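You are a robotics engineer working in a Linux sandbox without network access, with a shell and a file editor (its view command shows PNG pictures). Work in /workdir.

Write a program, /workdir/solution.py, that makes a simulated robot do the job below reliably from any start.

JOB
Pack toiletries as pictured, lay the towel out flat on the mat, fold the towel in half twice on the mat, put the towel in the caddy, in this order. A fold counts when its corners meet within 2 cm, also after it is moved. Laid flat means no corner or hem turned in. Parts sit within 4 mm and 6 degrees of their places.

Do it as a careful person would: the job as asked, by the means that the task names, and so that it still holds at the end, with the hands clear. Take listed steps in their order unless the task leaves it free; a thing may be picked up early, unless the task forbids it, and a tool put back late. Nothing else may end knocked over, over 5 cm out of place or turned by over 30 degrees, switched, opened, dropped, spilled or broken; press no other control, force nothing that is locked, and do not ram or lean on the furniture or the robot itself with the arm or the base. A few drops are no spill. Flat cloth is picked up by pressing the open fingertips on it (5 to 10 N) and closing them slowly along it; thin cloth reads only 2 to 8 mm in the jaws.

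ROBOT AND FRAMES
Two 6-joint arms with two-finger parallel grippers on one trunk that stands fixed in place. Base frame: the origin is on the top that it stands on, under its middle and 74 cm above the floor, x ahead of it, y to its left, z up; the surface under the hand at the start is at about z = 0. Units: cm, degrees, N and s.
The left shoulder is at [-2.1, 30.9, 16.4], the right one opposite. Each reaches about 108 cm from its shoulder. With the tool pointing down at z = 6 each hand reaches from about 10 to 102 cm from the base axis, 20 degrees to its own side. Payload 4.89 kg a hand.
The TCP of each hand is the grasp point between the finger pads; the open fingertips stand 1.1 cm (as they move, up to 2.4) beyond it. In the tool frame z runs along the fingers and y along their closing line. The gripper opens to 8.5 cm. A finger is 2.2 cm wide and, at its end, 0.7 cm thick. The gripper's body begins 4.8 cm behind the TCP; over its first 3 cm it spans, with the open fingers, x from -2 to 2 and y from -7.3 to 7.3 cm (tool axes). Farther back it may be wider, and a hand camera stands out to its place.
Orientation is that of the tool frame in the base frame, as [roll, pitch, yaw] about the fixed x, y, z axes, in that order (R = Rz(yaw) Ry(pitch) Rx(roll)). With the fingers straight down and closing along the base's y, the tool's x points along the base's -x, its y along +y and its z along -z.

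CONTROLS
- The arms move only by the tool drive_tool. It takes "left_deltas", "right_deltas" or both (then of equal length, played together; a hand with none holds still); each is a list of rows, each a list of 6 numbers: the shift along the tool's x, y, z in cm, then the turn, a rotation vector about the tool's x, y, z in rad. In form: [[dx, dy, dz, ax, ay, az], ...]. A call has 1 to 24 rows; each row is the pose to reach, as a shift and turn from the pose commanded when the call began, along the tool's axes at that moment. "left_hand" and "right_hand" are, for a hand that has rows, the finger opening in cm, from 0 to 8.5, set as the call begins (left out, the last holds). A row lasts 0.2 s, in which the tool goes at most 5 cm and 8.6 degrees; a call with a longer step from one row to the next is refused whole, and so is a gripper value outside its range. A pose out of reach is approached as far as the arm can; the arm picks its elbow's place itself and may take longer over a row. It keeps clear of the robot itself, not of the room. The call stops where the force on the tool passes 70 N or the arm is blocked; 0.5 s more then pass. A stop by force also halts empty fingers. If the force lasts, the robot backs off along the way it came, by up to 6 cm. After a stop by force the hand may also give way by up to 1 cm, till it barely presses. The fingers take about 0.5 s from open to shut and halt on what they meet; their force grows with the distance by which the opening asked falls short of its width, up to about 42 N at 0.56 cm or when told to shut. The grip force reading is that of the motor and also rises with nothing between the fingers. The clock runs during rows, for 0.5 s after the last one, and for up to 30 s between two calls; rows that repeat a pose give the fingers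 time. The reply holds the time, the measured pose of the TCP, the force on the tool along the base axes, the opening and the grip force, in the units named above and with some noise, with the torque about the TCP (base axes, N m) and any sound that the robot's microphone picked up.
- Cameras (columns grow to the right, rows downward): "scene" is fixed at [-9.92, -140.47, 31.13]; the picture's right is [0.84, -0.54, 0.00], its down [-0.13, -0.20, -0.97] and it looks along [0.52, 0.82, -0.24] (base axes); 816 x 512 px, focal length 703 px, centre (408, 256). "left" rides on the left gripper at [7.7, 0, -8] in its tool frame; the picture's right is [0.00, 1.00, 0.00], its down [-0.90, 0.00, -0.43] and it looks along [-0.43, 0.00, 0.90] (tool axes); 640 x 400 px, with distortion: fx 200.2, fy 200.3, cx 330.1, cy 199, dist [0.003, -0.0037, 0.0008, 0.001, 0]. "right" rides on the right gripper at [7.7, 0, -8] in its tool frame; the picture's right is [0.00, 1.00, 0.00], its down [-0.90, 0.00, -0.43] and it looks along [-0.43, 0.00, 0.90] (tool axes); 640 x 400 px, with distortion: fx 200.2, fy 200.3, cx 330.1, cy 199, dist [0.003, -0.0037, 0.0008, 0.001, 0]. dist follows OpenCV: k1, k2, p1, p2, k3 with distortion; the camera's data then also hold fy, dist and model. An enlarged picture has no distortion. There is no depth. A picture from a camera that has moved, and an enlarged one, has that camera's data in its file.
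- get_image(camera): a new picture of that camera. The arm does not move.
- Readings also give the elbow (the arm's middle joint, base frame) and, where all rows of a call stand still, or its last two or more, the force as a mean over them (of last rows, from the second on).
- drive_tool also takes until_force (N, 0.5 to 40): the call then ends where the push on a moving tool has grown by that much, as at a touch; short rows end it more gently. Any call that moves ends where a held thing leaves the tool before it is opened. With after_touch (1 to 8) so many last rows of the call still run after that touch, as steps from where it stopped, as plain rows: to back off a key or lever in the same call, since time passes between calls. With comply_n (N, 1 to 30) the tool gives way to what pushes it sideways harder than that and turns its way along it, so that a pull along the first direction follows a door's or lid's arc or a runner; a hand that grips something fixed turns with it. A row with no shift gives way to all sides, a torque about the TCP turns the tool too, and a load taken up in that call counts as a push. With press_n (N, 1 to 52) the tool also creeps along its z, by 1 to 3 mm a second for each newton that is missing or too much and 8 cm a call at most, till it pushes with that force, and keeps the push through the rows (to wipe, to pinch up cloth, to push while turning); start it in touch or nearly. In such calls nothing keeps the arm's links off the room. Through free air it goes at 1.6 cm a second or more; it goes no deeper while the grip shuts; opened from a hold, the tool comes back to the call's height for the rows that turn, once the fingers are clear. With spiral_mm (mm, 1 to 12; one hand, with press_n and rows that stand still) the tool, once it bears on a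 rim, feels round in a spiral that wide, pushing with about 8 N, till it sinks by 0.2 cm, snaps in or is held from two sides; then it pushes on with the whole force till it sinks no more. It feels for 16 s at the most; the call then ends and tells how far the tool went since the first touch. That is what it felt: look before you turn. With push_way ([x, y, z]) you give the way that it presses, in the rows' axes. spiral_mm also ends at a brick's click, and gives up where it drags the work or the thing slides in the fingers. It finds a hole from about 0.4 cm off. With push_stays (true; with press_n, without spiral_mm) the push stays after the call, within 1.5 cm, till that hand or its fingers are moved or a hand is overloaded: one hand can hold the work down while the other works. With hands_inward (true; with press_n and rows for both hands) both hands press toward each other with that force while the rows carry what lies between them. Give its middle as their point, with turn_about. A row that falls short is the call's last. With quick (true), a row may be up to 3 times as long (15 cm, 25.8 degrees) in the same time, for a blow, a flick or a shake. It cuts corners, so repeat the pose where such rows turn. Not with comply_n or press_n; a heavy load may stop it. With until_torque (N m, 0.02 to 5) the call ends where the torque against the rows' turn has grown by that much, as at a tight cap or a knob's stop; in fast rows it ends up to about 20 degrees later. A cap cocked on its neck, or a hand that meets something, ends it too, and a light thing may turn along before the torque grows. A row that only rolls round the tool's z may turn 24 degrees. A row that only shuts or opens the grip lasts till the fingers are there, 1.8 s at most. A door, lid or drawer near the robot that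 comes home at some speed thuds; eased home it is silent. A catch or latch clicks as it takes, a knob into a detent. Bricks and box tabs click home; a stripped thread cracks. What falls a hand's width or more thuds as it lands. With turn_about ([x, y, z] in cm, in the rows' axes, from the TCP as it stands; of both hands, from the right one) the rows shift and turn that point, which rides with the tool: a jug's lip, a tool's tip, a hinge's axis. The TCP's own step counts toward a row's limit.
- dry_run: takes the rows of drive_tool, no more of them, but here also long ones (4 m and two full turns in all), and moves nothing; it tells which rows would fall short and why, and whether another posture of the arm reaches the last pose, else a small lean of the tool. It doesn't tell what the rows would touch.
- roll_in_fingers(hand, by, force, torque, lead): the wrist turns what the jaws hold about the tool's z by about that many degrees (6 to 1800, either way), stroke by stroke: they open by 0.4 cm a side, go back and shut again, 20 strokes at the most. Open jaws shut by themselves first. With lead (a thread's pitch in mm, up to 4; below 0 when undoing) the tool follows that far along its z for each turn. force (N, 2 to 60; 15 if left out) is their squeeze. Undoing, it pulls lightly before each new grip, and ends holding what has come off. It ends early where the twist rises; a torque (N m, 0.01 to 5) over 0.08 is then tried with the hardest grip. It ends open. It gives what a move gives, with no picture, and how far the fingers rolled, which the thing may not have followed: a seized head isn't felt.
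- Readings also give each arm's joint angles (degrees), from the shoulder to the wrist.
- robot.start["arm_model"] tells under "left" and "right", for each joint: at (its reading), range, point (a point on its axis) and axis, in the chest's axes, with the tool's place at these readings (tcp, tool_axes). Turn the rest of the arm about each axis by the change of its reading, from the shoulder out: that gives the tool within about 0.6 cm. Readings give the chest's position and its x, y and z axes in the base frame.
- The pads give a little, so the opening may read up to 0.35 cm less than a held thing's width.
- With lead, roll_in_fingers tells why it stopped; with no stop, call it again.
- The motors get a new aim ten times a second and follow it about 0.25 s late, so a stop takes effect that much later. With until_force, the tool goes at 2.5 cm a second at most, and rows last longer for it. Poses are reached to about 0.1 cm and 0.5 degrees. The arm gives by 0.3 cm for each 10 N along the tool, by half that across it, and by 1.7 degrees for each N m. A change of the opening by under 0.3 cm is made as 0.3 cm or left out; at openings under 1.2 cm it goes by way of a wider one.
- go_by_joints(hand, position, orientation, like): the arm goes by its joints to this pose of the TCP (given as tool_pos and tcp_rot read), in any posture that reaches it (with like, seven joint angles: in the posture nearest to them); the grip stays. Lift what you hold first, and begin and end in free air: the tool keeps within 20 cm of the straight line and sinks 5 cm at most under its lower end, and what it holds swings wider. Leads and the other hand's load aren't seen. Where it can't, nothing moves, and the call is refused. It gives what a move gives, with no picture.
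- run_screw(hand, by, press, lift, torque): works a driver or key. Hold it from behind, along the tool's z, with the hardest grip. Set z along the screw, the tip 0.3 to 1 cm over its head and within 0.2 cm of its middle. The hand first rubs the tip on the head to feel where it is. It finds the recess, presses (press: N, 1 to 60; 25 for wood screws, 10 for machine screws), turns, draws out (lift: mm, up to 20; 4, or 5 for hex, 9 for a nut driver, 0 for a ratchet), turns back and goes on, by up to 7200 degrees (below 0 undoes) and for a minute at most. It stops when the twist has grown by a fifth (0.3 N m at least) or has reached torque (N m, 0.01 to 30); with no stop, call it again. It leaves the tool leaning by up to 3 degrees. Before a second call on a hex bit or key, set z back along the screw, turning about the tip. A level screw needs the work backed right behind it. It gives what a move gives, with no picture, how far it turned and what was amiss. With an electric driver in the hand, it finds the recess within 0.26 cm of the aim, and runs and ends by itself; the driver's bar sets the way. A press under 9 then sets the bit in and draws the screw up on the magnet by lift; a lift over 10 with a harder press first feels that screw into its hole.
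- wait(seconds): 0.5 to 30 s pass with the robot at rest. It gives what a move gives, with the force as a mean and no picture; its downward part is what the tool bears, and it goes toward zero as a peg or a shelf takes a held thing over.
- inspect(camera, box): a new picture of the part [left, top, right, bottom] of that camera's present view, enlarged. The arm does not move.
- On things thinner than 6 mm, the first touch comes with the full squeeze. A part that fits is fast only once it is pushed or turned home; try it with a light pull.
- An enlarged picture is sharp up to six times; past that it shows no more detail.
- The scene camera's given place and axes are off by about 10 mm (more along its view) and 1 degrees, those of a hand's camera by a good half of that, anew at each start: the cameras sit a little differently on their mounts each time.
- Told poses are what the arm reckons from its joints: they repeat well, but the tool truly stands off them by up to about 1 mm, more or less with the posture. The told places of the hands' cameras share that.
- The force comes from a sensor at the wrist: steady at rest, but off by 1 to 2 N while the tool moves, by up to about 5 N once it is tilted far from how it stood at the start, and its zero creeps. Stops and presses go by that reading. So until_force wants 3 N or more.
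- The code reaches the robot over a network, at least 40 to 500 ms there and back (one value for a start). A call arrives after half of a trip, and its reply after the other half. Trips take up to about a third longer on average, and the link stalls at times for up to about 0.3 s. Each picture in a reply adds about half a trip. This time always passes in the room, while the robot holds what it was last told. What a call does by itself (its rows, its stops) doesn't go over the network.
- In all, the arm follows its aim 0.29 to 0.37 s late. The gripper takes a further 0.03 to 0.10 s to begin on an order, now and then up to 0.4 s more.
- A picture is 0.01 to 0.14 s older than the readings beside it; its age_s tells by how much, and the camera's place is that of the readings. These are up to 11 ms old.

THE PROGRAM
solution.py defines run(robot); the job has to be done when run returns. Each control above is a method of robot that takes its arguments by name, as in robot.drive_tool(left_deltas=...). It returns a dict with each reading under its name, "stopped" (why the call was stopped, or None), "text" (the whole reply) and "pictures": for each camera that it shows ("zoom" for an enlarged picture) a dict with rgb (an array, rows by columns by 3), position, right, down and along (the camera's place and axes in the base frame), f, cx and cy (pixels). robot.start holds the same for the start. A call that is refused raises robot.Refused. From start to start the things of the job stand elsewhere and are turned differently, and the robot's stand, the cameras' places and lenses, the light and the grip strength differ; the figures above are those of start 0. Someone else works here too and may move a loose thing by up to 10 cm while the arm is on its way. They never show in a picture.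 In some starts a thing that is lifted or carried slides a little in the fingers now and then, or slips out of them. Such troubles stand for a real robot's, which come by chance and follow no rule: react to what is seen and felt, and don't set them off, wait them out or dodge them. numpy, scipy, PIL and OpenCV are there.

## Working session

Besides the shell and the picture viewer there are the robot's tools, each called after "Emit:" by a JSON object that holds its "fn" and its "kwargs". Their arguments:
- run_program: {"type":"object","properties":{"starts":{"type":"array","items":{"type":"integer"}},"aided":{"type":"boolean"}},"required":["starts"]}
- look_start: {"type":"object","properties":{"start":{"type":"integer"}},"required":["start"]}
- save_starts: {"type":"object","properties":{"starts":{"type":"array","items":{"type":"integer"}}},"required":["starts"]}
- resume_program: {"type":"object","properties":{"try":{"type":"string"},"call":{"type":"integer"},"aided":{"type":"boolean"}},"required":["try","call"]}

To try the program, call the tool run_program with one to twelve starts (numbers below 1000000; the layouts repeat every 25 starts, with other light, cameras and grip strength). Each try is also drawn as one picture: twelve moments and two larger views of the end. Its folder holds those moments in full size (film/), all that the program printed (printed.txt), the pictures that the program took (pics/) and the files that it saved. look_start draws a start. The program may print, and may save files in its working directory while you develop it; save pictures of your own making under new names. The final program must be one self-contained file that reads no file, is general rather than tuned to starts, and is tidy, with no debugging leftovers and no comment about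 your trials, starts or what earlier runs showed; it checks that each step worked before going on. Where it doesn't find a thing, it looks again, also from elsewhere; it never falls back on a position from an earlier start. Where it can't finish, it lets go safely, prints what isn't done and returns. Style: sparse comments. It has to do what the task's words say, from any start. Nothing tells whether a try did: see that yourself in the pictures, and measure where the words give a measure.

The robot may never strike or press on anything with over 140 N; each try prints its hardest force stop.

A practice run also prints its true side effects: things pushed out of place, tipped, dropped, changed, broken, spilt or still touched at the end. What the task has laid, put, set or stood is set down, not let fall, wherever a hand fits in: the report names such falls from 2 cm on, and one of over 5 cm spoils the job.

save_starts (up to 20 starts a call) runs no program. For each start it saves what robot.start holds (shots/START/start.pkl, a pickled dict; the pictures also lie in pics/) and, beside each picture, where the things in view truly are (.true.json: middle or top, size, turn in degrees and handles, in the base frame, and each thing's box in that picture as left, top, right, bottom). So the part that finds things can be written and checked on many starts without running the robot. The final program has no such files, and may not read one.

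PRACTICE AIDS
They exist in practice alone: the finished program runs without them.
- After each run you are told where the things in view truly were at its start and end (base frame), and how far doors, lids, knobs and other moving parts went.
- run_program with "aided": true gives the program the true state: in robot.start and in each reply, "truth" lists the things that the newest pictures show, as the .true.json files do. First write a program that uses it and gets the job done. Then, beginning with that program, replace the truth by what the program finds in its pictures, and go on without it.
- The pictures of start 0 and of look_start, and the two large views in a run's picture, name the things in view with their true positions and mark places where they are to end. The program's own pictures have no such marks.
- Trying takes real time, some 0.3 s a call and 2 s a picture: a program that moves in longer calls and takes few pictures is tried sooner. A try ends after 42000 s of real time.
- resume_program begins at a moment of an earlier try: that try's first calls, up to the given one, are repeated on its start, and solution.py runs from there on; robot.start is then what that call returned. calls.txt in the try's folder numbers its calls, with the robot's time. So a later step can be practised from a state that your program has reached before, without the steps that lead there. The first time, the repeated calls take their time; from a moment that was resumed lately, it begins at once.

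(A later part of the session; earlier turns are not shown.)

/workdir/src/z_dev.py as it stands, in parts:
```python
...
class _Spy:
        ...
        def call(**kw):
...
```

Emit:
{"fn": "run_program", "kwargs": {"starts": [0,1,2,3,5,6,7,8,9,10,11,12], "aided": true}}

```text
start 0: the program ran to its end; ended at 217 s after 101 calls; force stops 0; side effects: travel shampoo cap on the floor; travel shampoo is still touched; picture: runs/019_start0/film.png
truly, at the start (base frame, cm): caddy middle [29.3, -91.4, 1.6], turned -90.0 degrees; soap dish middle [29.2, -68.5, 1.3], turned -92.0 degrees; pink soap middle [37.7, -68.8, 1.6], turned -87.0 degrees; travel shampoo middle [43.5, -77.0, 5.1], turned -2.0 degrees; soap dish lid middle [46.0, -69.0, 1.5], turned -92.0 degrees; shampoo cap middle [32.5, -76.7, 1.3], turned 88.0 degrees; towel middle [33.1, -20.4, 0.4], its own corners [[21.3, 3.8, 0.3], [17.3, -40.1, 0.5], [44.6, -43.6, 0.4], [48.3, -0.3, 0.3]], 100% lying open; mat top [38.5, -33.0, 0.2], turned -90.0 degrees; caddy top [24.6, -91.4, 0.4], turned -90.0 degrees; mosquito trap middle [47.0, 4.5, 6.8], turned -90.0 degrees; emergency lantern middle [47.3, 16.4, 7.5], turned -90.0 degrees; white toiletry tray middle [37.6, -71.3, 0.6], turned -92.0 degrees; green lead middle [32.0, 13.8, 0.2]; wifi router middle [48.1, 27.8, 7.3], turned -90.0 degrees; yellow lead middle [22.5, 10.3, 0.2]
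truly, at the end (base frame, cm): caddy middle [30.3, -95.8, 1.6], turned -96.0 degrees; travel shampoo middle [42.2, -103.0, 5.1], turned -96.0 degrees; soap dish lid middle [43.3, -93.4, 2.6], turned -97.0 degrees; towel middle [33.1, -20.4, 0.4], its own corners [[21.3, 3.8, 0.3], [17.3, -40.1, 0.5], [44.6, -43.6, 0.4], [48.3, -0.3, 0.3]], 100% lying open; mat top [38.5, -33.0, 0.2], turned -90.0 degrees; caddy top [25.6, -95.3, 0.4], turned -96.0 degrees; caddy leaflet middle [64.6, -82.0, 13.3], turned -90.0 degrees; white toiletry tray middle [37.6, -71.3, 0.6], turned -92.0 degrees; charging chart middle [63.9, 39.0, 18.7], turned -90.0 degrees

start 1: the program ran to its end; ended at 212 s after 101 calls; force stops 0; side effects: travel shampoo cap is still touched; soap bar does not stay where it was left; soap dish does not stay where it was left; picture: runs/019_start1/film.png
truly, at the start (base frame, cm): caddy middle [33.5, -93.0, 1.6], turned -91.0 degrees; soap dish middle [27.0, -69.8, 1.3], turned -86.0 degrees; pink soap middle [35.5, -69.3, 1.6], turned -81.0 degrees; travel shampoo middle [42.0, -77.0, 5.1], turned 4.0 degrees; soap dish lid middle [43.8, -68.8, 1.5], turned -86.0 degrees; shampoo cap middle [31.0, -77.7, 1.3], turned 94.0 degrees; towel middle [33.3, -21.4, 0.4], its own corners [[19.5, 1.6, 0.7], [19.1, -42.4, 0.4], [46.6, -43.8, 0.4], [46.9, -0.2, 0.3]], 100% lying open; mat top [38.5, -33.0, 0.2], turned -90.0 degrees; caddy top [28.8, -92.9, 0.4], turned -91.0 degrees; mosquito trap middle [47.0, 4.5, 6.8], turned -90.0 degrees; emergency lantern middle [47.3, 16.4, 7.5], turned -90.0 degrees; green lead middle [32.0, 13.8, 0.2]; white toiletry tray middle [35.7, -71.8, 0.6], turned -86.0 degrees; yellow lead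 middle [22.5, 10.3, 0.2]; wifi router middle [48.1, 27.8, 7.3], turned -90.0 degrees
truly, at the end (base frame, cm): caddy middle [33.5, -98.3, 1.9], turned -91.0 degrees; soap dish middle [46.3, -94.7, 1.6], turned -92.0 degrees; travel shampoo middle [46.1, -104.5, 5.1], turned -91.0 degrees; soap dish lid middle [46.3, -94.8, 3.0], turned -91.0 degrees; shampoo cap middle [46.1, -104.7, 9.5], turned 94.0 degrees; towel middle [33.3, -21.4, 0.4], its own corners [[19.5, 1.6, 0.7], [19.1, -42.4, 0.4], [46.6, -43.8, 0.4], [46.9, -0.2, 0.3]], 100% lying open; mat top [38.5, -33.0, 0.2], turned -90.0 degrees; caddy top [28.8, -98.1, 0.7], turned -91.0 degrees; caddy leaflet middle [63.7, -81.9, 13.3], turned -92.0 degrees; white toiletry tray middle [35.2, -71.9, 0.6], turned -86.0 degrees; charging chart middle [63.9, 39.0, 18.7], turned -90.0 degrees

start 2: the program ran to its end; ended at 190 s after 106 calls; force stops 0; side effects: travel shampoo cap is still touched; picture: runs/019_start2/film.png
truly, at the start (base frame, cm): caddy middle [32.4, -62.6, 1.6], turned -88.0 degrees; soap dish middle [29.8, -39.4, 1.3], turned -90.0 degrees; pink soap middle [38.3, -39.4, 1.6], turned -85.0 degrees; travel shampoo middle [44.3, -47.5, 5.1], turned 0.0 degrees; soap dish lid middle [46.6, -39.4, 1.5], turned -90.0 degrees; shampoo cap middle [33.3, -47.5, 1.3], turned 90.0 degrees; towel middle [38.0, 10.5, 0.4], its own corners [[29.3, 35.7, 0.7], [20.0, -7.4, 0.4], [46.8, -14.0, 0.4], [54.9, 29.1, 1.0]], 100% lying open; mat top [38.5, -3.0, 0.2], turned -90.0 degrees; caddy top [27.7, -62.7, 0.4], turned -88.0 degrees
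truly, at the end (base frame, cm): caddy middle [33.3, -67.0, 1.6], turned -93.0 degrees; soap dish middle [30.6, -42.1, 1.3], turned -90.0 degrees; pink soap middle [46.3, -64.1, 1.6], turned -93.0 degrees; travel shampoo middle [45.8, -73.4, 5.1], turned -93.0 degrees; soap dish lid middle [46.2, -63.9, 2.2], turned -92.0 degrees; shampoo cap middle [45.8, -73.5, 9.5], turned 93.0 degrees; towel middle [38.0, 10.5, 0.4], its own corners [[29.3, 35.7, 0.7], [20.0, -7.4, 0.4], [46.8, -14.0, 0.4], [54.9, 29.1, 1.0]], 100% lying open; mat top [38.5, -3.0, 0.2], turned -90.0 degrees; caddy top [28.6, -66.8, 0.4], turned -93.0 degrees; caddy leaflet middle [64.6, -52.0, 13.3], turned -90.0 degrees; white toiletry tray middle [38.3, -41.9, 0.6], turned -90.0 degrees; emergency lantern middle [47.3, 46.4, 7.5], turned -90.0 degrees; charging chart middle [63.8, 69.0, 18.7], turned -90.0 degrees; mosquito trap middle [46.2, 35.5, 6.9], turned -87.0 degrees; green lead middle [32.0, 43.8, 0.2]; light switch rocker middle [73.5, -85.0, 45.3], turned to 7.0 degrees (shut -7.0, open 7.0)
truly, parts that move: light switch rocker turns from -7 (shut) to 7 (open) degrees: 7 at the start, 7 to 7 on the way, 7 at the end

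start 3: the program crashed; ended at 173 s after 100 calls; force stops 1, the hardest at 70 N; side effects: travel shampoo cap is still touched; travel shampoo does not stay where it was left; picture: runs/019_start3/film.png
truly, at the start (base frame, cm): caddy middle [36.1, -41.2, 1.6], turned -90.0 degrees; soap dish middle [32.0, -18.7, 1.3], turned -90.0 degrees; pink soap middle [40.5, -18.7, 1.6], turned -85.0 degrees; travel shampoo middle [46.5, -26.8, 5.1], turned 0.0 degrees; soap dish lid middle [48.8, -18.7, 1.5], turned -90.0 degrees; shampoo cap middle [35.5, -26.8, 1.3], turned 90.0 degrees; towel middle [37.9, 29.8, 0.4], its own corners [[21.7, 51.1, 1.0], [26.3, 7.3, 0.4], [53.8, 9.3, 0.4], [48.1, 50.4, 0.3]], 100% lying open; mat top [38.5, 17.0, 0.2], turned -90.0 degrees; caddy top [31.4, -41.2, 0.4], turned -90.0 degrees; caddy leaflet middle [64.6, -32.0, 13.3], turned -90.0 degrees; white toiletry tray middle [40.5, -21.2, 0.6], turned -90.0 degrees
truly, at the end (base frame, cm): caddy middle [36.3, -41.3, 1.6], turned -90.0 degrees; soap dish middle [49.0, -37.4, 1.3], turned -90.0 degrees; pink soap middle [48.9, -37.5, 2.0], turned -90.0 degrees; travel shampoo middle [49.1, -47.1, 5.1], turned -90.0 degrees; soap dish lid middle [49.0, -37.4, 2.6], turned -90.0 degrees; shampoo cap middle [49.2, -49.1, 9.9], turned -123.0 degrees; towel middle [37.9, 29.8, 0.4], its own corners [[21.7, 51.1, 1.0], [26.3, 7.3, 0.4], [53.8, 9.3, 0.4], [48.1, 50.4, 0.3]], 100% lying open; mat top [38.5, 17.0, 0.2], turned -90.0 degrees; caddy top [31.6, -41.3, 0.4], turned -90.0 degrees; caddy leaflet middle [64.6, -32.0, 13.3], turned -90.0 degrees; white toiletry tray middle [40.5, -21.2, 0.6], turned -90.0 degrees; mosquito trap middle [46.6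, 55.4, 6.9], turned -94.0 degrees; emergency lantern middle [47.3, 66.4, 7.5], turned -90.0 degrees; green lead middle [32.0, 63.8, 0.2]; yellow lead middle [22.5, 60.3, 0.2]; wifi router middle [48.1, 77.8, 7.3], turned -90.0 degrees
Traceback (most recent call last):
  File "solution.py", line 633, in run
    try: (globals().get('dev_run') or _plain_run)(SPY)
         ~~~~~~~~~~~~~~~~~~~~~~~~~~~~~~~~~~~~~~~~^^^^^
  File "solution.py", line 583, in run
    Packer(rig).run()
    ~~~~~~~~~~~~~~~^^
  File "solution.py", line 443, in run
    if held is not None and self.place(part, held) and self.is_seated(part):
                                                       ~~~~~~~~~~~~~~^^^^^^
  File "solution.py", line 571, in is_seated
    view = self.look_down_on(spot(self.seat(part)))
  File "solution.py", line 481, in look_down_on
    self.arm.travel(tool(x, y, self.LOOK_HEIGHT, -90))
    ~~~~~~~~~~~~~~~^^^^^^^^^^^^^^^^^^^^^^^^^^^^^^^^^^^
  File "solution.py", line 194, in travel
    raise Unfinished(f"the {self.name} arm was stopped on its way")
<run_path>.Unfinished: the right arm was stopped on its way

start 5: the program ran to its end; ended at 207 s after 101 calls; force stops 0; side effects: travel shampoo cap is still touched; picture: runs/019_start5/film.png
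truly, at the start (base frame, cm): caddy middle [36.5, -41.8, 1.6], turned -90.0 degrees; soap dish middle [31.5, -18.5, 1.3], turned -90.0 degrees; pink soap middle [40.0, -18.5, 1.6], turned -85.0 degrees; travel shampoo middle [46.0, -26.6, 5.1], turned 0.0 degrees; soap dish lid middle [48.3, -18.5, 1.5], turned -90.0 degrees; shampoo cap middle [35.0, -26.6, 1.3], turned 90.0 degrees; towel middle [32.9, 29.8, 0.4], its own corners [[20.5, 53.7, 0.5], [17.4, 9.7, 0.5], [44.8, 6.7, 0.4], [47.3, 49.9, 0.4]], 100% lying open; mat top [38.5, 17.0, 0.2], turned -90.0 degrees; caddy top [31.8, -41.8, 0.4], turned -90.0 degrees; caddy leaflet middle [64.7, -31.9, 13.3], turned -90.0 degrees; white toiletry tray middle [40.0, -21.0, 0.6], turned -90.0 degrees; mosquito trap middle [47.0, 54.5, 6.8], turned -90.0 degrees
truly, at the end (base frame, cm): caddy middle [36.8, -46.6, 1.6], turned -93.0 degrees; soap dish middle [49.6, -43.4, 1.2], turned -93.0 degrees; pink soap middle [49.5, -43.5, 2.0], turned -92.0 degrees; travel shampoo middle [49.2, -53.0, 5.1], turned -93.0 degrees; soap dish lid middle [49.6, -43.4, 2.6], turned -93.0 degrees; shampoo cap middle [49.2, -53.1, 9.6], turned 91.0 degrees; towel middle [32.9, 29.8, 0.4], its own corners [[20.5, 53.7, 0.5], [17.4, 9.7, 0.5], [44.8, 6.7, 0.4], [47.3, 49.9, 0.4]], 100% lying open; mat top [38.5, 17.0, 0.2], turned -90.0 degrees; caddy top [32.1, -46.4, 0.4], turned -93.0 degrees; caddy leaflet middle [64.7, -31.9, 13.3], turned -90.0 degrees; white toiletry tray middle [40.0, -21.0, 0.6], turned -90.0 degrees; mosquito trap middle [47.0, 54.5, 6.8], turned -90.0 degrees; emergency lantern middle [47.3, 66.4, 7.5], turned -90.0 degrees; green lead middle [32.0, 63.8, 0.2]; yellow lead middle [22.5, 60.3, 0.2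]

start 6: the program ran to its end; ended at 181 s after 106 calls; force stops 0; side effects: soap dish on the floor; soap bar on the floor; soap lid on the floor; picture: runs/019_start6/film.png
truly, at the start (base frame, cm): caddy middle [34.5, -92.2, 1.6], turned -89.0 degrees; soap dish middle [30.7, -69.4, 1.3], turned -89.0 degrees; pink soap middle [39.2, -69.3, 1.6], turned -84.0 degrees; travel shampoo middle [45.3, -77.4, 5.1], turned 1.0 degrees; soap dish lid middle [47.5, -69.3, 1.5], turned -89.0 degrees; shampoo cap middle [34.3, -77.5, 1.3], turned 91.0 degrees; towel middle [34.6, -21.3, 0.4], its own corners [[21.6, 2.2, 1.0], [19.6, -41.8, 0.4], [47.1, -44.2, 0.4], [49.1, -0.2, 0.3]], 100% lying open; mat top [38.5, -33.0, 0.2], turned -90.0 degrees; caddy top [29.8, -92.3, 0.4], turned -89.0 degrees; mosquito trap middle [47.0, 4.5, 6.8], turned -90.0 degrees; emergency lantern middle [47.3, 16.4, 7.5], turned -90.0 degrees; green lead middle [32.0, 13.8, 0.2]; yellow lead middle [22.5, 10.3, 0.2]; wifi router middle [48.1, 27.8, 7.3], turned -90.0 degrees; white toiletry tray middle [39.2, -71.8, 0.6], turned -89.0 degrees; green small plug middle [34.2, 28.5, 0.5], turned 0.0 degrees
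truly, at the end (base frame, cm): caddy middle [19.7, -128.8, -72.4], turned 142.0 degrees; soap dish middle [2.1, -183.8, -73.1], turned -13.0 degrees; travel shampoo middle [48.1, -101.0, 2.0], turned -159.0 degrees; soap dish lid middle [2.1, -183.8, -71.8], turned -13.0 degrees; shampoo cap middle [46.6, -99.5, 4.4], turned 81.0 degrees; towel middle [34.6, -21.3, 0.4], its own corners [[21.6, 2.2, 1.0], [19.6, -41.8, 0.4], [47.1, -44.2, 0.4], [49.1, -0.2, 0.3]], 100% lying open; mat top [38.5, -33.0, 0.2], turned -90.0 degrees; caddy top [16.8, -132.5, -71.2], turned 142.0 degrees; white toiletry tray middle [40.8, -86.4, 0.6], turned -103.0 degrees; caddy leaflet middle [64.6, -82.0, 13.3], turned -90.0 degrees; charging chart middle [63.9, 39.0, 18.7], turned -90.0 degrees

start 7: the program ran to its end; ended at 197 s after 102 calls; force stops 0; side effects: travel shampoo cap is still touched; soap dish does not stay where it was left; soap bar does not stay where it was left; picture: runs/019_start7/film.png
truly, at the start (base frame, cm): caddy middle [36.3, -43.6, 1.6], turned -89.0 degrees; soap dish middle [28.3, -19.3, 1.3], turned -95.0 degrees; pink soap middle [36.8, -20.0, 1.6], turned -90.0 degrees; travel shampoo middle [42.1, -28.5, 5.1], turned -5.0 degrees; soap dish lid middle [45.0, -20.6, 1.5], turned -95.0 degrees; shampoo cap middle [31.1, -27.6, 1.3], turned 85.0 degrees; towel middle [36.8, 28.9, 0.4], its own corners [[23.5, 52.1, 1.0], [22.3, 8.1, 0.4], [49.8, 6.3, 0.4], [50.6, 49.8, 0.5]], 100% lying open; mat top [38.5, 17.0, 0.2], turned -90.0 degrees; caddy top [31.6, -43.6, 0.4], turned -89.0 degrees; caddy leaflet middle [64.6, -32.0, 13.3], turned -90.0 degrees; white toiletry tray middle [36.6, -22.5, 0.6], turned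 -95.0 degrees
truly, at the end (base frame, cm): caddy middle [36.1, -49.2, 2.2], turned -88.0 degrees; soap dish middle [48.6, -44.7, 2.3], turned -87.0 degrees; pink soap middle [48.7, -44.9, 3.0], turned -87.0 degrees; travel shampoo middle [49.1, -54.7, 5.1], turned -88.0 degrees; soap dish lid middle [48.6, -44.8, 3.6], turned -87.0 degrees; shampoo cap middle [49.3, -55.6, 10.1], turned 81.0 degrees; towel middle [36.8, 28.9, 0.4], its own corners [[23.5, 52.1, 1.0], [22.3, 8.1, 0.4], [49.8, 6.3, 0.4], [50.6, 49.8, 0.5]], 100% lying open; mat top [38.5, 17.0, 0.2], turned -90.0 degrees; caddy top [31.4, -49.2, 1.0], turned -88.0 degrees; caddy leaflet middle [64.6, -32.0, 13.3], turned -90.0 degrees; mosquito trap middle [47.0, 54.5, 6.8], turned -90.0 degrees; emergency lantern middle [47.3, 66.4, 7.5], turned -90.0 degrees; white toiletry tray middle [36.6, -22.5, 0.6], turned -95.0 degrees; green lead middle [32.0, 63.8, 0.2]; yellow lead middle [22.5, 60.3, 0.2]

start 8: the program ran to its end; ended at 194 s after 101 calls; force stops 0; side effects: travel shampoo cap on the floor; picture: runs/019_start8/film.png
truly, at the start (base frame, cm): caddy middle [31.1, -61.9, 1.6], turned -94.0 degrees; soap dish middle [31.5, -38.5, 1.3], turned -90.0 degrees; pink soap middle [40.0, -38.5, 1.6], turned -85.0 degrees; travel shampoo middle [46.0, -46.6, 5.1], turned 0.0 degrees; soap dish lid middle [48.3, -38.5, 1.5], turned -90.0 degrees; shampoo cap middle [35.0, -46.6, 1.3], turned 90.0 degrees; towel middle [37.8, 10.8, 0.5], its own corners [[23.0, 33.2, 1.0], [25.0, -10.7, 0.4], [52.3, -10.6, 0.4], [48.9, 29.9, 1.5]], 99% lying open; mat top [38.5, -3.0, 0.2], turned -90.0 degrees; caddy top [26.4, -61.5, 0.4], turned -94.0 degrees; mosquito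 trap middle [47.0, 34.5, 6.8], turned -90.0 degrees
truly, at the end (base frame, cm): caddy middle [31.1, -61.9, 1.6], turned -94.0 degrees; soap dish middle [44.1, -58.9, 1.3], turned -94.0 degrees; pink soap middle [43.9, -59.1, 2.0], turned -94.0 degrees; travel shampoo middle [43.4, -68.6, 5.1], turned -94.0 degrees; soap dish lid middle [44.1, -58.9, 2.6], turned -94.0 degrees; shampoo cap middle [46.2, -81.0, -71.7], turned 22.0 degrees; towel middle [37.8, 10.8, 0.5], its own corners [[23.0, 33.2, 1.0], [25.0, -10.7, 0.4], [52.3, -10.6, 0.4], [48.9, 29.9, 1.5]], 99% lying open; mat top [38.5, -3.0, 0.2], turned -90.0 degrees; caddy top [26.4, -61.6, 0.4], turned -94.0 degrees; caddy leaflet middle [64.6, -52.0, 13.3], turned -90.0 degrees; white toiletry tray middle [40.0, -41.0, 0.6], turned -90.0 degrees; emergency lantern middle [47.3, 46.4, 7.5], turned -90.0 degrees; wifi router middle [48.1, 57.8, 7.3], turned -90.0 degrees; charging chart middle [63.8, 69.0, 18.7], turned -90.0 degrees; green lead middle [32.0, 43.8, 0.2]; mosquito trap middle [47.0, 34.5, 6.8], turned -90.0 degrees

start 9: the program ran to its end; ended at 227 s after 102 calls; force stops 0; side effects: travel shampoo cap is still touched; travel shampoo does not stay where it was left; picture: runs/019_start9/film.png
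truly, at the start (base frame, cm): caddy middle [33.4, -92.8, 1.6], turned -93.0 degrees; soap dish middle [28.5, -68.5, 1.3], turned -91.0 degrees; pink soap middle [37.0, -68.7, 1.6], turned -86.0 degrees; travel shampoo middle [42.8, -76.9, 5.1], turned -1.0 degrees; soap dish lid middle [45.3, -68.9, 1.5], turned -91.0 degrees; shampoo cap middle [31.8, -76.7, 1.3], turned 89.0 degrees; towel middle [42.1, -21.4, 0.4], its own corners [[27.9, 1.2, 0.3], [28.6, -43.0, 0.4], [56.2, -43.2, 0.4], [54.9, 0.8, 0.8]], 100% lying open; mat top [38.5, -33.0, 0.2], turned -90.0 degrees; caddy top [28.7, -92.5, 0.4], turned -93.0 degrees; mosquito trap middle [46.7, 4.7, 6.8], turned -93.0 degrees; emergency lantern middle [47.3, 16.4, 7.5], turned -90.0 degrees; green lead middle [32.0, 13.8, 0.2]; wifi router middle [48.1, 27.8, 7.3], turned -90.0 degrees; white toiletry tray middle [37.0, -71.2, 0.6], turned -91.0 degrees; green small plug middle [34.2, 28.5, 0.5], turned 0.0 degrees; green wide plug middle [29.8, 28.7, 0.5], turned 0.0 degrees
truly, at the end (base frame, cm): caddy middle [33.3, -97.1, 2.0], turned -93.0 degrees; soap dish middle [44.4, -95.0, 3.2], turned -1.0 degrees; travel shampoo middle [45.8, -103.9, 5.2], turned -93.0 degrees; soap dish lid middle [44.9, -95.1, 4.5], turned -1.0 degrees; shampoo cap middle [45.8, -105.2, 10.1], turned 87.0 degrees; towel middle [42.1, -21.4, 0.4], its own corners [[27.9, 1.2, 0.3], [28.6, -43.0, 0.4], [56.2, -43.2, 0.4], [54.9, 0.8, 0.8]], 100% lying open; mat top [38.5, -33.0, 0.2], turned -90.0 degrees; caddy top [28.6, -96.9, 0.8], turned -93.0 degrees; caddy leaflet middle [64.3, -81.9, 13.3], turned -90.0 degrees; white toiletry tray middle [36.6, -71.2, 0.6], turned -91.0 degrees; charging chart middle [63.9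, 39.0, 18.7], turned -90.0 degrees

start 10: the program ran to its end; ended at 225 s after 101 calls; force stops 0; side effects: travel shampoo cap is still touched; soap dish does not stay where it was left; soap bar does not stay where it was left; picture: runs/019_start10/film.png
truly, at the start (base frame, cm): caddy middle [33.9, -93.4, 1.6], turned -89.0 degrees; soap dish middle [32.1, -69.2, 1.3], turned -90.0 degrees; pink soap middle [40.6, -69.3, 1.6], turned -85.0 degrees; travel shampoo middle [46.6, -77.4, 5.1], turned 0.0 degrees; soap dish lid middle [48.9, -69.3, 1.5], turned -90.0 degrees; shampoo cap middle [35.6, -77.4, 1.3], turned 90.0 degrees; towel middle [31.8, -20.9, 0.4], its own corners [[19.0, 2.7, 0.6], [16.7, -41.3, 0.4], [44.2, -43.8, 0.4], [46.3, -0.2, 0.3]], 100% lying open; mat top [38.5, -33.0, 0.2], turned -90.0 degrees; caddy top [29.2, -93.5, 0.4], turned -89.0 degrees; mosquito trap middle [47.0, 4.5, 6.8], turned -90.0 degrees; emergency lantern middle [47.3, 16.4, 7.5], turned -90.0 degrees; green lead middle [32.0, 13.8, 0.2]; yellow lead middle [22.5, 10.3, 0.2]; white toiletry tray middle [40.6, -71.8, 0.6], turned -90.0 degrees; wifi router middle [48.1, 27.8, 7.3], turned -90.0 degrees; yellow small plug middle [24.7, 24.2, 0.6], turned 0.0 degrees
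truly, at the end (base frame, cm): caddy middle [34.3, -98.1, 1.8], turned -93.0 degrees; soap dish middle [47.2, -94.9, 1.5], turned -93.0 degrees; pink soap middle [47.1, -94.9, 2.2], turned -93.0 degrees; travel shampoo middle [46.7, -104.7, 5.0], turned -93.0 degrees; soap dish lid middle [47.2, -95.0, 2.8], turned -93.0 degrees; shampoo cap middle [46.7, -104.8, 9.5], turned 88.0 degrees; towel middle [31.8, -20.9, 0.4], its own corners [[19.0, 2.7, 0.6], [16.7, -41.3, 0.4], [44.2, -43.8, 0.4], [46.3, -0.2, 0.3]], 100% lying open; mat top [38.5, -33.0, 0.2], turned -90.0 degrees; caddy top [29.6, -97.8, 0.6], turned -93.0 degrees; caddy leaflet middle [64.6, -82.0, 13.3], turned -90.0 degrees; white toiletry tray middle [40.6, -71.8, 0.6], turned -90.0 degrees; battery pack middle [47.1, 61.2, 6.9], turned -90.0 degrees; charging chart middle [63.9, 39.0, 18.7], turned -90.0 degrees

start 11: the program ran to its end; ended at 179 s after 101 calls; force stops 0; side effects: travel shampoo cap is still touched; picture: runs/019_start11/film.png
truly, at the start (base frame, cm): caddy middle [36.2, -41.9, 1.6], turned -91.0 degrees; soap dish middle [31.5, -18.5, 1.3], turned -90.0 degrees; pink soap middle [40.0, -18.5, 1.6], turned -85.0 degrees; travel shampoo middle [46.0, -26.6, 5.1], turned 0.0 degrees; soap dish lid middle [48.3, -18.5, 1.5], turned -90.0 degrees; shampoo cap middle [35.0, -26.6, 1.3], turned 90.0 degrees; towel middle [39.2, 30.2, 0.4], its own corners [[28.7, 53.8, 0.6], [22.9, 10.6, 0.4], [50.3, 7.0, 0.4], [54.8, 50.3, 0.9]], 100% lying open; mat top [38.5, 17.0, 0.2], turned -90.0 degrees; caddy top [31.5, -41.9, 0.4], turned -91.0 degrees; caddy leaflet middle [64.6, -32.0, 13.3], turned -90.0 degrees; white toiletry tray middle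 [40.0, -21.0, 0.6], turned -90.0 degrees
truly, at the end (base frame, cm): caddy middle [36.4, -46.9, 1.6], turned -93.0 degrees; soap dish middle [49.3, -43.8, 1.3], turned -93.0 degrees; pink soap middle [49.2, -43.7, 2.0], turned -93.0 degrees; travel shampoo middle [48.8, -53.5, 5.1], turned -93.0 degrees; soap dish lid middle [49.3, -43.8, 2.6], turned -93.0 degrees; shampoo cap middle [48.8, -53.5, 9.5], turned 91.0 degrees; towel middle [39.2, 30.2, 0.4], its own corners [[28.7, 53.8, 0.6], [22.9, 10.6, 0.4], [50.3, 7.0, 0.4], [54.8, 50.3, 0.9]], 100% lying open; mat top [38.5, 17.0, 0.2], turned -90.0 degrees; caddy top [31.7, -46.7, 0.4], turned -93.0 degrees; caddy leaflet middle [64.6, -32.0, 13.3], turned -90.0 degrees; white toiletry tray middle [40.0, -21.0, 0.6], turned -90.0 degrees; mosquito trap middle [47.1, 55.1, 6.9], turned -90.0 degrees; emergency lantern middle [47.3, 66.4, 7.5], turned -90.0 degrees; green lead middle [32.0, 63.8, 0.2]; yellow lead middle [22.5, 60.3, 0.2]

start 12: the program ran to its end; ended at 197 s after 101 calls; force stops 0; side effects: travel shampoo cap is still touched; picture: runs/019_start12/film.png
truly, at the start (base frame, cm): caddy middle [36.4, -41.8, 1.6], turned -88.0 degrees; soap dish middle [30.2, -18.6, 1.3], turned -90.0 degrees; pink soap middle [38.7, -18.6, 1.6], turned -85.0 degrees; travel shampoo middle [44.7, -26.7, 5.1], turned 0.0 degrees; soap dish lid middle [47.0, -18.6, 1.5], turned -90.0 degrees; shampoo cap middle [33.7, -26.7, 1.3], turned 90.0 degrees; towel middle [33.6, 30.9, 0.4], its own corners [[20.7, 54.5, 0.3], [18.6, 10.4, 0.4], [46.0, 8.0, 0.4], [47.7, 51.7, 0.2]], 100% lying open; mat top [38.5, 17.0, 0.2], turned -90.0 degrees; caddy top [31.7, -42.0, 0.4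], turned -88.0 degrees; caddy leaflet middle [64.6, -32.0, 13.3], turned -90.0 degrees; white toiletry tray middle [38.7, -21.1, 0.6], turned -90.0 degrees
truly, at the end (base frame, cm): caddy middle [36.9, -46.0, 1.6], turned -93.0 degrees; soap dish middle [49.9, -42.7, 1.3], turned -93.0 degrees; pink soap middle [49.8, -42.7, 2.0], turned -92.0 degrees; travel shampoo middle [49.4, -52.4, 5.1], turned -93.0 degrees; soap dish lid middle [49.9, -42.7, 2.6], turned -93.0 degrees; shampoo cap middle [49.4, -52.5, 9.6], turned 91.0 degrees; towel middle [33.6, 30.9, 0.4], its own corners [[20.7, 54.5, 0.3], [18.6, 10.4, 0.4], [46.0, 8.0, 0.4], [47.7, 51.7, 0.2]], 100% lying open; mat top [38.5, 17.0, 0.2], turned -90.0 degrees; caddy top [32.2, -45.7, 0.4], turned -93.0 degrees; caddy leaflet middle [64.6, -32.0, 13.3], turned -90.0 degrees; white toiletry tray middle [38.7, -21.1, 0.6], turned -90.0 degrees; mosquito trap middle [46.2, 55.7, 6.9], turned -93.0 degrees; emergency lantern middle [47.3, 66.4, 7.5], turned -90.0 degrees; green lead middle [32.0, 63.8, 0.2]
```

```bash
cd /workdir && cut -c1-200 runs/019_start11/log.txt | grep -v -e '= soap dish \[' -e '= pink' | tail -n 30;  grep -A12 '# top' runs/019_start11/log.txt | grep -v '  = ' | head -8 | cut -c1-220
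```

```text
92 place r t=166.6 p=[48.81, -48.03, 12.13] r=[180.0, 0.3, 88.6] F=[0.4, 0.9, 1.0] o=2.6 g=23.8 {'until_force': 5} STOP row 7 (right hand): touch 
      = travel shampoo [48.9, -48.0, 5.1] -91.0 0
      = shampoo cap [48.9, -48.1, 10.5] 89.0 1
  # touch [-0.    0.02  0.67]
93 place r t=168.3 p=[48.86, -48.04, 11.22] r=[179.8, 0.1, 88.6] F=[-1.5, 3.4, 13.9] o=2.6 g=24.2 {'press_n': 12}  
      = travel shampoo [48.9, -48.0, 5.0] -91.0 0
      = shampoo cap [48.9, -48.1, 9.6] 89.0 0
  # press [ 0.05  0.01 -0.24]
94 place r t=170.2 p=[48.88, -48.01, 11.26] r=[180.0, 0.2, 88.6] F=[0.3, 1.2, 0.6] o=3.41 g=0.0 {'right_hand': 3.4}  
      = travel shampoo [48.9, -48.0, 5.1] -91.0 0
      = shampoo cap [48.9, -48.0, 9.7] 90.0 0
95 place r t=171.3 p=[48.73, -48.12, 14.46] r=[-180.0, 0.2, 89.1] F=[0.6, 1.1, -0.4] o=3.41 g=0.0   
96 place r t=172.4 p=[48.73, -48.12, 14.46] r=[179.9, -0.3, 89.1] F=[0.6, 1.3, 0.0] o=0.0 g=19.2 {'right_hand': 0.0}  
97 place r t=174.5 p=[48.88, -48.03, 12.9] r=[-180.0, 0.2, 89.1] F=[0.0, 0.3, 1.3] o=0.0 g=15.2 {'until_force': 5} STOP row 8 (right hand): touch 
      = shampoo cap [48.9, -48.0, 9.7] 91.0 0
  # top [ 0.07  0.02 -0.05]
98 place r t=176.1 p=[48.99, -48.06, 12.75] r=[179.7, 0.2, 89.1] F=[-2.9, 1.7, 24.5] o=0.0 g=14.7 {'press_n': 25}  ['heard: snap']
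      = travel shampoo [49.0, -48.0, 5.0] -91.0 1
      = shampoo cap [49.0, -48.0, 9.5] 91.0 1
  # push [ 0.18 -0.01 -0.2 ]
99 place r t=177.6 p=[49.03, -48.07, 12.71] r=[179.5, 0.3, 89.1] F=[-6.8, 3.8, 49.0] o=0.0 g=15.2 {'press_n': 50}  
      = shampoo cap [49.1, -48.1, 9.5] 91.0 1
  # push [ 0.22 -0.02 -0.24]
100 look_down_on r t=179.3 p=[48.79, -53.57, 12.75] r=[180.0, -0.4, 90.0] F=[0.2, 8.0, 20.1] o=0.0 g=15.3   
      = caddy [36.4, -46.9, 1.6] -93.0 0
      = travel shampoo [48.8, -53.5, 5.1] -93.0 1
      = soap dish lid [49.3, -43.8, 2.6] -93.0 0
      = shampoo cap [48.8, -53.5, 9.5] 91.0 1
w101_look_down_on_r
  # seated [0. 0. 0.] [0. 0. 0.] 0.83 [ 36.32 -46.87   0.    -3.28]
  # top [ 0.02 -0.01  0.16]
61 place r t=114.0 p=[48.93, -38.19, 5.9] r=[179.8, 0.0, 89.0] F=[-2.8, 0.8, 23.2] o=0.0 g=14.8 {'press_n': 25}  ['heard: snap']
  # push [ 0.08  0.   -0.05]
62 place r t=115.5 p=[49.0, -38.21, 5.89] r=[179.7, 0.1, 89.0] F=[-10.4, 2.1, 50.0] o=0.0 g=15.1 {'press_n': 50}  
  # push [ 0.15 -0.02 -0.06]
63 look_down_on r t=117.5 p=[48.78, -43.91, 12.1] r=[-179.5, -0.2, 90.0] F=[0.4, -0.3, -0.4] o=0.0 g=19.8   
--
  # top [ 0.07  0.02 -0.05]
```

```bash
cd /workdir
for s in 2 6 9; do echo "== $s"; grep -v -e '^w' -e look_down -e find_caddy -e ' run ' runs/019_start$s/log.txt | tail -n +9 | sed 's/right_//; s/ g=[0-9.]*//' | cut -c1-170 | head -$([ $s = 9 ] && echo 14 || echo 24); done
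```

```text
== 2
14 pick r t=30.6 p=[30.01, -39.29, 14.06] r=[-174.2, 0.5, 90.0] F=[-0.8, 0.0, -0.4] o=6.8 {'hand': 6.8}  
15 pick r t=34.9 p=[29.95, -39.28, 5.47] r=[-173.7, 0.6, 90.1] F=[-0.2, 1.1, -0.1] o=6.8 {'until_force': 8}  
17 pick r t=36.9 p=[29.96, -39.3, 3.57] r=[-173.7, 0.6, 89.5] F=[-0.5, 1.3, 0.6] o=6.8 {'until_force': 6}  
18 pick r t=38.9 p=[30.05, -39.31, 3.78] r=[-174.5, 1.0, 89.6] F=[0.0, 1.8, 9.1] o=5.24 {'hand': 4.6}  
      = soap dish [29.9, -39.4, 1.4] -90.0 3
20 carry r t=40.9 p=[31.62, -45.42, 7.16] r=[-175.1, 0.2, 90.5] F=[-0.4, 0.7, -0.2] o=4.64  STOP row 7 (right hand): the held thing left the tool; the commanded pose is n
      = soap dish [30.6, -42.1, 1.3] -90.0 0
      = shampoo cap [33.3, -47.7, 1.3] 91.0 0
  # held [0.03 0.   3.43] seen [0.55 0.04 4.99] [-0.   -4.94  0.03] 0.40 [ 32.32 -63.54   0.    -2.37]
22 place r t=44.4 p=[45.2, -60.17, 7.43] r=[-179.7, 0.0, 87.4] F=[-0.5, 1.5, 0.1] o=4.64   
23 place r t=47.9 p=[45.22, -60.22, 3.58] r=[179.9, -0.2, 87.9] F=[-0.8, 0.8, 0.5] o=4.64 {'until_force': 5}  
  # touch [ 0.05 -0.02 -0.25]
24 place r t=49.6 p=[45.27, -60.27, 3.16] r=[179.1, 0.0, 88.1] F=[0.8, 4.4, 10.1] o=4.73 {'press_n': 12}  
  # press [ 0.1  -0.07 -0.67]
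25 place r t=51.6 p=[45.26, -60.3, 3.18] r=[178.9, 0.0, 88.2] F=[-0.2, 1.2, -0.1] o=6.04 {'hand': 6.0}  
      = caddy [32.5, -62.5, 1.6] -88.0 0
  # seated [0. 0. 0.] [0. 0. 0.] 0.00 [ 32.54 -62.45   0.     1.84]
30 pick r t=58.7 p=[38.25, -39.32, 13.99] r=[180.0, 0.0, 94.7] F=[-0.9, 0.6, 0.0] o=5.71 {'hand': 5.8}  
31 pick r t=62.7 p=[38.31, -39.35, 6.46] r=[180.0, 0.0, 94.7] F=[0.5, 0.5, 0.2] o=5.71 {'until_force': 8}  
33 pick r t=64.8 p=[38.29, -39.24, 3.95] r=[179.9, 0.0, 95.2] F=[0.5, 0.8, -0.1] o=5.71 {'until_force': 6}  
34 pick r t=66.2 p=[38.29, -39.24, 3.97] r=[179.9, 0.0, 95.2] F=[0.4, 0.6, 0.2] o=4.2 {'hand': 3.6}  
36 carry r t=70.7 p=[37.05, -58.14, 7.45] r=[180.0, 0.0, 91.8] F=[-0.5, 0.4, -0.7] o=4.2   
      = pink soap [37.0, -58.3, 5.1] -88.0 0
  # held [-0.04  0.    3.54] seen [0.11 0.03 3.38] [0.   0.03 0.04] 0.94 [ 32.57 -62.63   0.     1.93]
== 6
14 pick r t=29.0 p=[30.7, -69.47, 14.06] r=[179.8, 0.1, 90.6] F=[-0.1, -0.3, 0.5] o=6.79 {'hand': 6.8}  
15 pick r t=33.4 p=[30.76, -69.47, 5.49] r=[179.8, 0.0, 90.6] F=[0.2, 0.6, 0.2] o=6.79 {'until_force': 8}  
17 pick r t=35.3 p=[30.74, -69.48, 3.49] r=[-179.8, -0.2, 90.1] F=[0.4, -0.3, -0.1] o=6.79 {'until_force': 6}  
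18 pick r t=36.6 p=[30.74, -69.51, 3.63] r=[-179.9, 0.3, 90.2] F=[-0.4, 0.4, 4.6] o=5.21 {'hand': 4.6}  
      = soap dish [30.7, -69.5, 1.3] -90.0 0
20 carry r t=40.8 p=[39.23, -88.29, 7.02] r=[-179.9, -0.2, 90.6] F=[-0.2, 0.1, -0.8] o=5.21   
      = soap dish [39.1, -88.2, 4.6] -89.0 0
  # held [0.07 0.   3.36] seen [ 0.02 -0.02  3.4 ] [ 0.   -0.72 -0.07] 0.94 [ 34.43 -92.23   0.     0.66]
22 place r t=42.8 p=[47.09, -88.27, 7.39] r=[-179.9, -0.2, 90.7] F=[1.0, -0.1, -0.7] o=5.21   
      = soap dish [47.0, -88.2, 5.0] -89.0 0
23 place r t=46.1 p=[47.1, -88.27, 4.16] r=[-179.9, -0.2, 90.6] F=[0.2, -0.4, -0.7] o=5.21 {'until_force': 5} STOP row 14 (right hand): touch 
      = caddy [34.4, -92.2, 1.6] -89.0 0
      = soap dish [47.0, -88.2, 1.8] -89.0 0
  # touch [ 0.01 -0.02  0.4 ]
24 place r t=47.8 p=[47.06, -88.3, 3.65] r=[180.0, 0.1, 90.6] F=[0.5, 0.9, 11.1] o=5.21 {'press_n': 12}  
      = soap dish [47.0, -88.3, 1.3] -89.0 0
  # press [-0.03 -0.05 -0.11]
25 place r t=49.4 p=[47.06, -88.3, 3.65] r=[180.0, 0.0, 90.5] F=[-0.2, -0.2, 0.9] o=6.0 {'hand': 6.0}  
  # seated [-0.04 -0.01 -0.28] [0.   0.   0.14] 0.98 [ 34.43 -92.27   0.     0.61]
30 pick r t=56.2 p=[39.25, -69.42, 14.04] r=[179.9, 0.1, 95.4] F=[0.4, 0.0, -0.2] o=5.69 {'hand': 5.8}  
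31 pick r t=60.1 p=[39.29, -69.31, 6.42] r=[-179.7, -0.2, 95.4] F=[-0.1, -0.5, 0.0] o=5.69 {'until_force': 8}  
33 pick r t=62.3 p=[39.27, -69.42, 3.81] r=[179.9, 0.2, 95.4] F=[0.1, -0.1, 0.4] o=5.69 {'until_force': 6}  
34 pick r t=63.8 p=[39.27, -69.42, 3.83] r=[179.9, 0.2, 95.4] F=[-0.5, -0.1, 0.6] o=4.2 {'hand': 3.6}  
36 carry r t=68.2 p=[39.1, -88.3, 7.43] r=[180.0, -0.1, 90.9] F=[0.0, -0.3, -0.9] o=4.2   
== 9
14 pick r t=37.4 p=[28.54, -68.61, 13.96] r=[180.0, 0.0, 88.7] F=[-0.3, 0.0, 0.0] o=6.8 {'hand': 6.8}  
15 pick r t=42.1 p=[28.57, -68.53, 5.57] r=[180.0, 0.0, 88.7] F=[0.2, -0.4, 0.5] o=6.8 {'until_force': 8}  
17 pick r t=45.0 p=[28.6, -68.55, 3.41] r=[180.0, 0.0, 88.2] F=[-0.2, -0.3, 0.3] o=6.8 {'until_force': 6}  
18 pick r t=46.9 p=[28.56, -68.53, 3.6] r=[180.0, 0.1, 88.2] F=[-0.5, 0.8, 6.5] o=5.2 {'hand': 4.6}  
20 carry r t=52.4 p=[38.35, -89.63, 7.16] r=[-179.9, 0.1, 86.8] F=[-0.6, 0.2, 0.5] o=5.2   
      = soap dish [38.3, -89.6, 4.8] -93.0 0
  # held [-0.    0.    3.35] seen [-0.07 -0.02  3.46] [-0.   -0.67 -0.06] 0.96 [ 33.3  -92.85   0.    -3.2 ]
22 place r t=55.4 p=[46.18, -89.62, 7.39] r=[179.7, -0.2, 86.8] F=[-0.6, -0.1, -0.1] o=5.2   
      = soap dish [46.2, -89.6, 5.1] -93.0 0
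23 place r t=59.5 p=[46.19, -89.64, 3.59] r=[180.0, 0.2, 86.7] F=[-0.3, 0.5, 3.1] o=5.2 {'until_force': 5}  
      = caddy [33.3, -92.8, 1.6] -93.0 0
      = soap dish [46.2, -89.6, 1.3] -93.0 0
  # touch [-0.01  0.02 -0.16]
24 place r t=61.6 p=[46.22, -89.68, 3.59] r=[179.9, 0.3, 86.7] F=[1.9, 0.0, 11.0] o=5.2 {'press_n': 12}  
```

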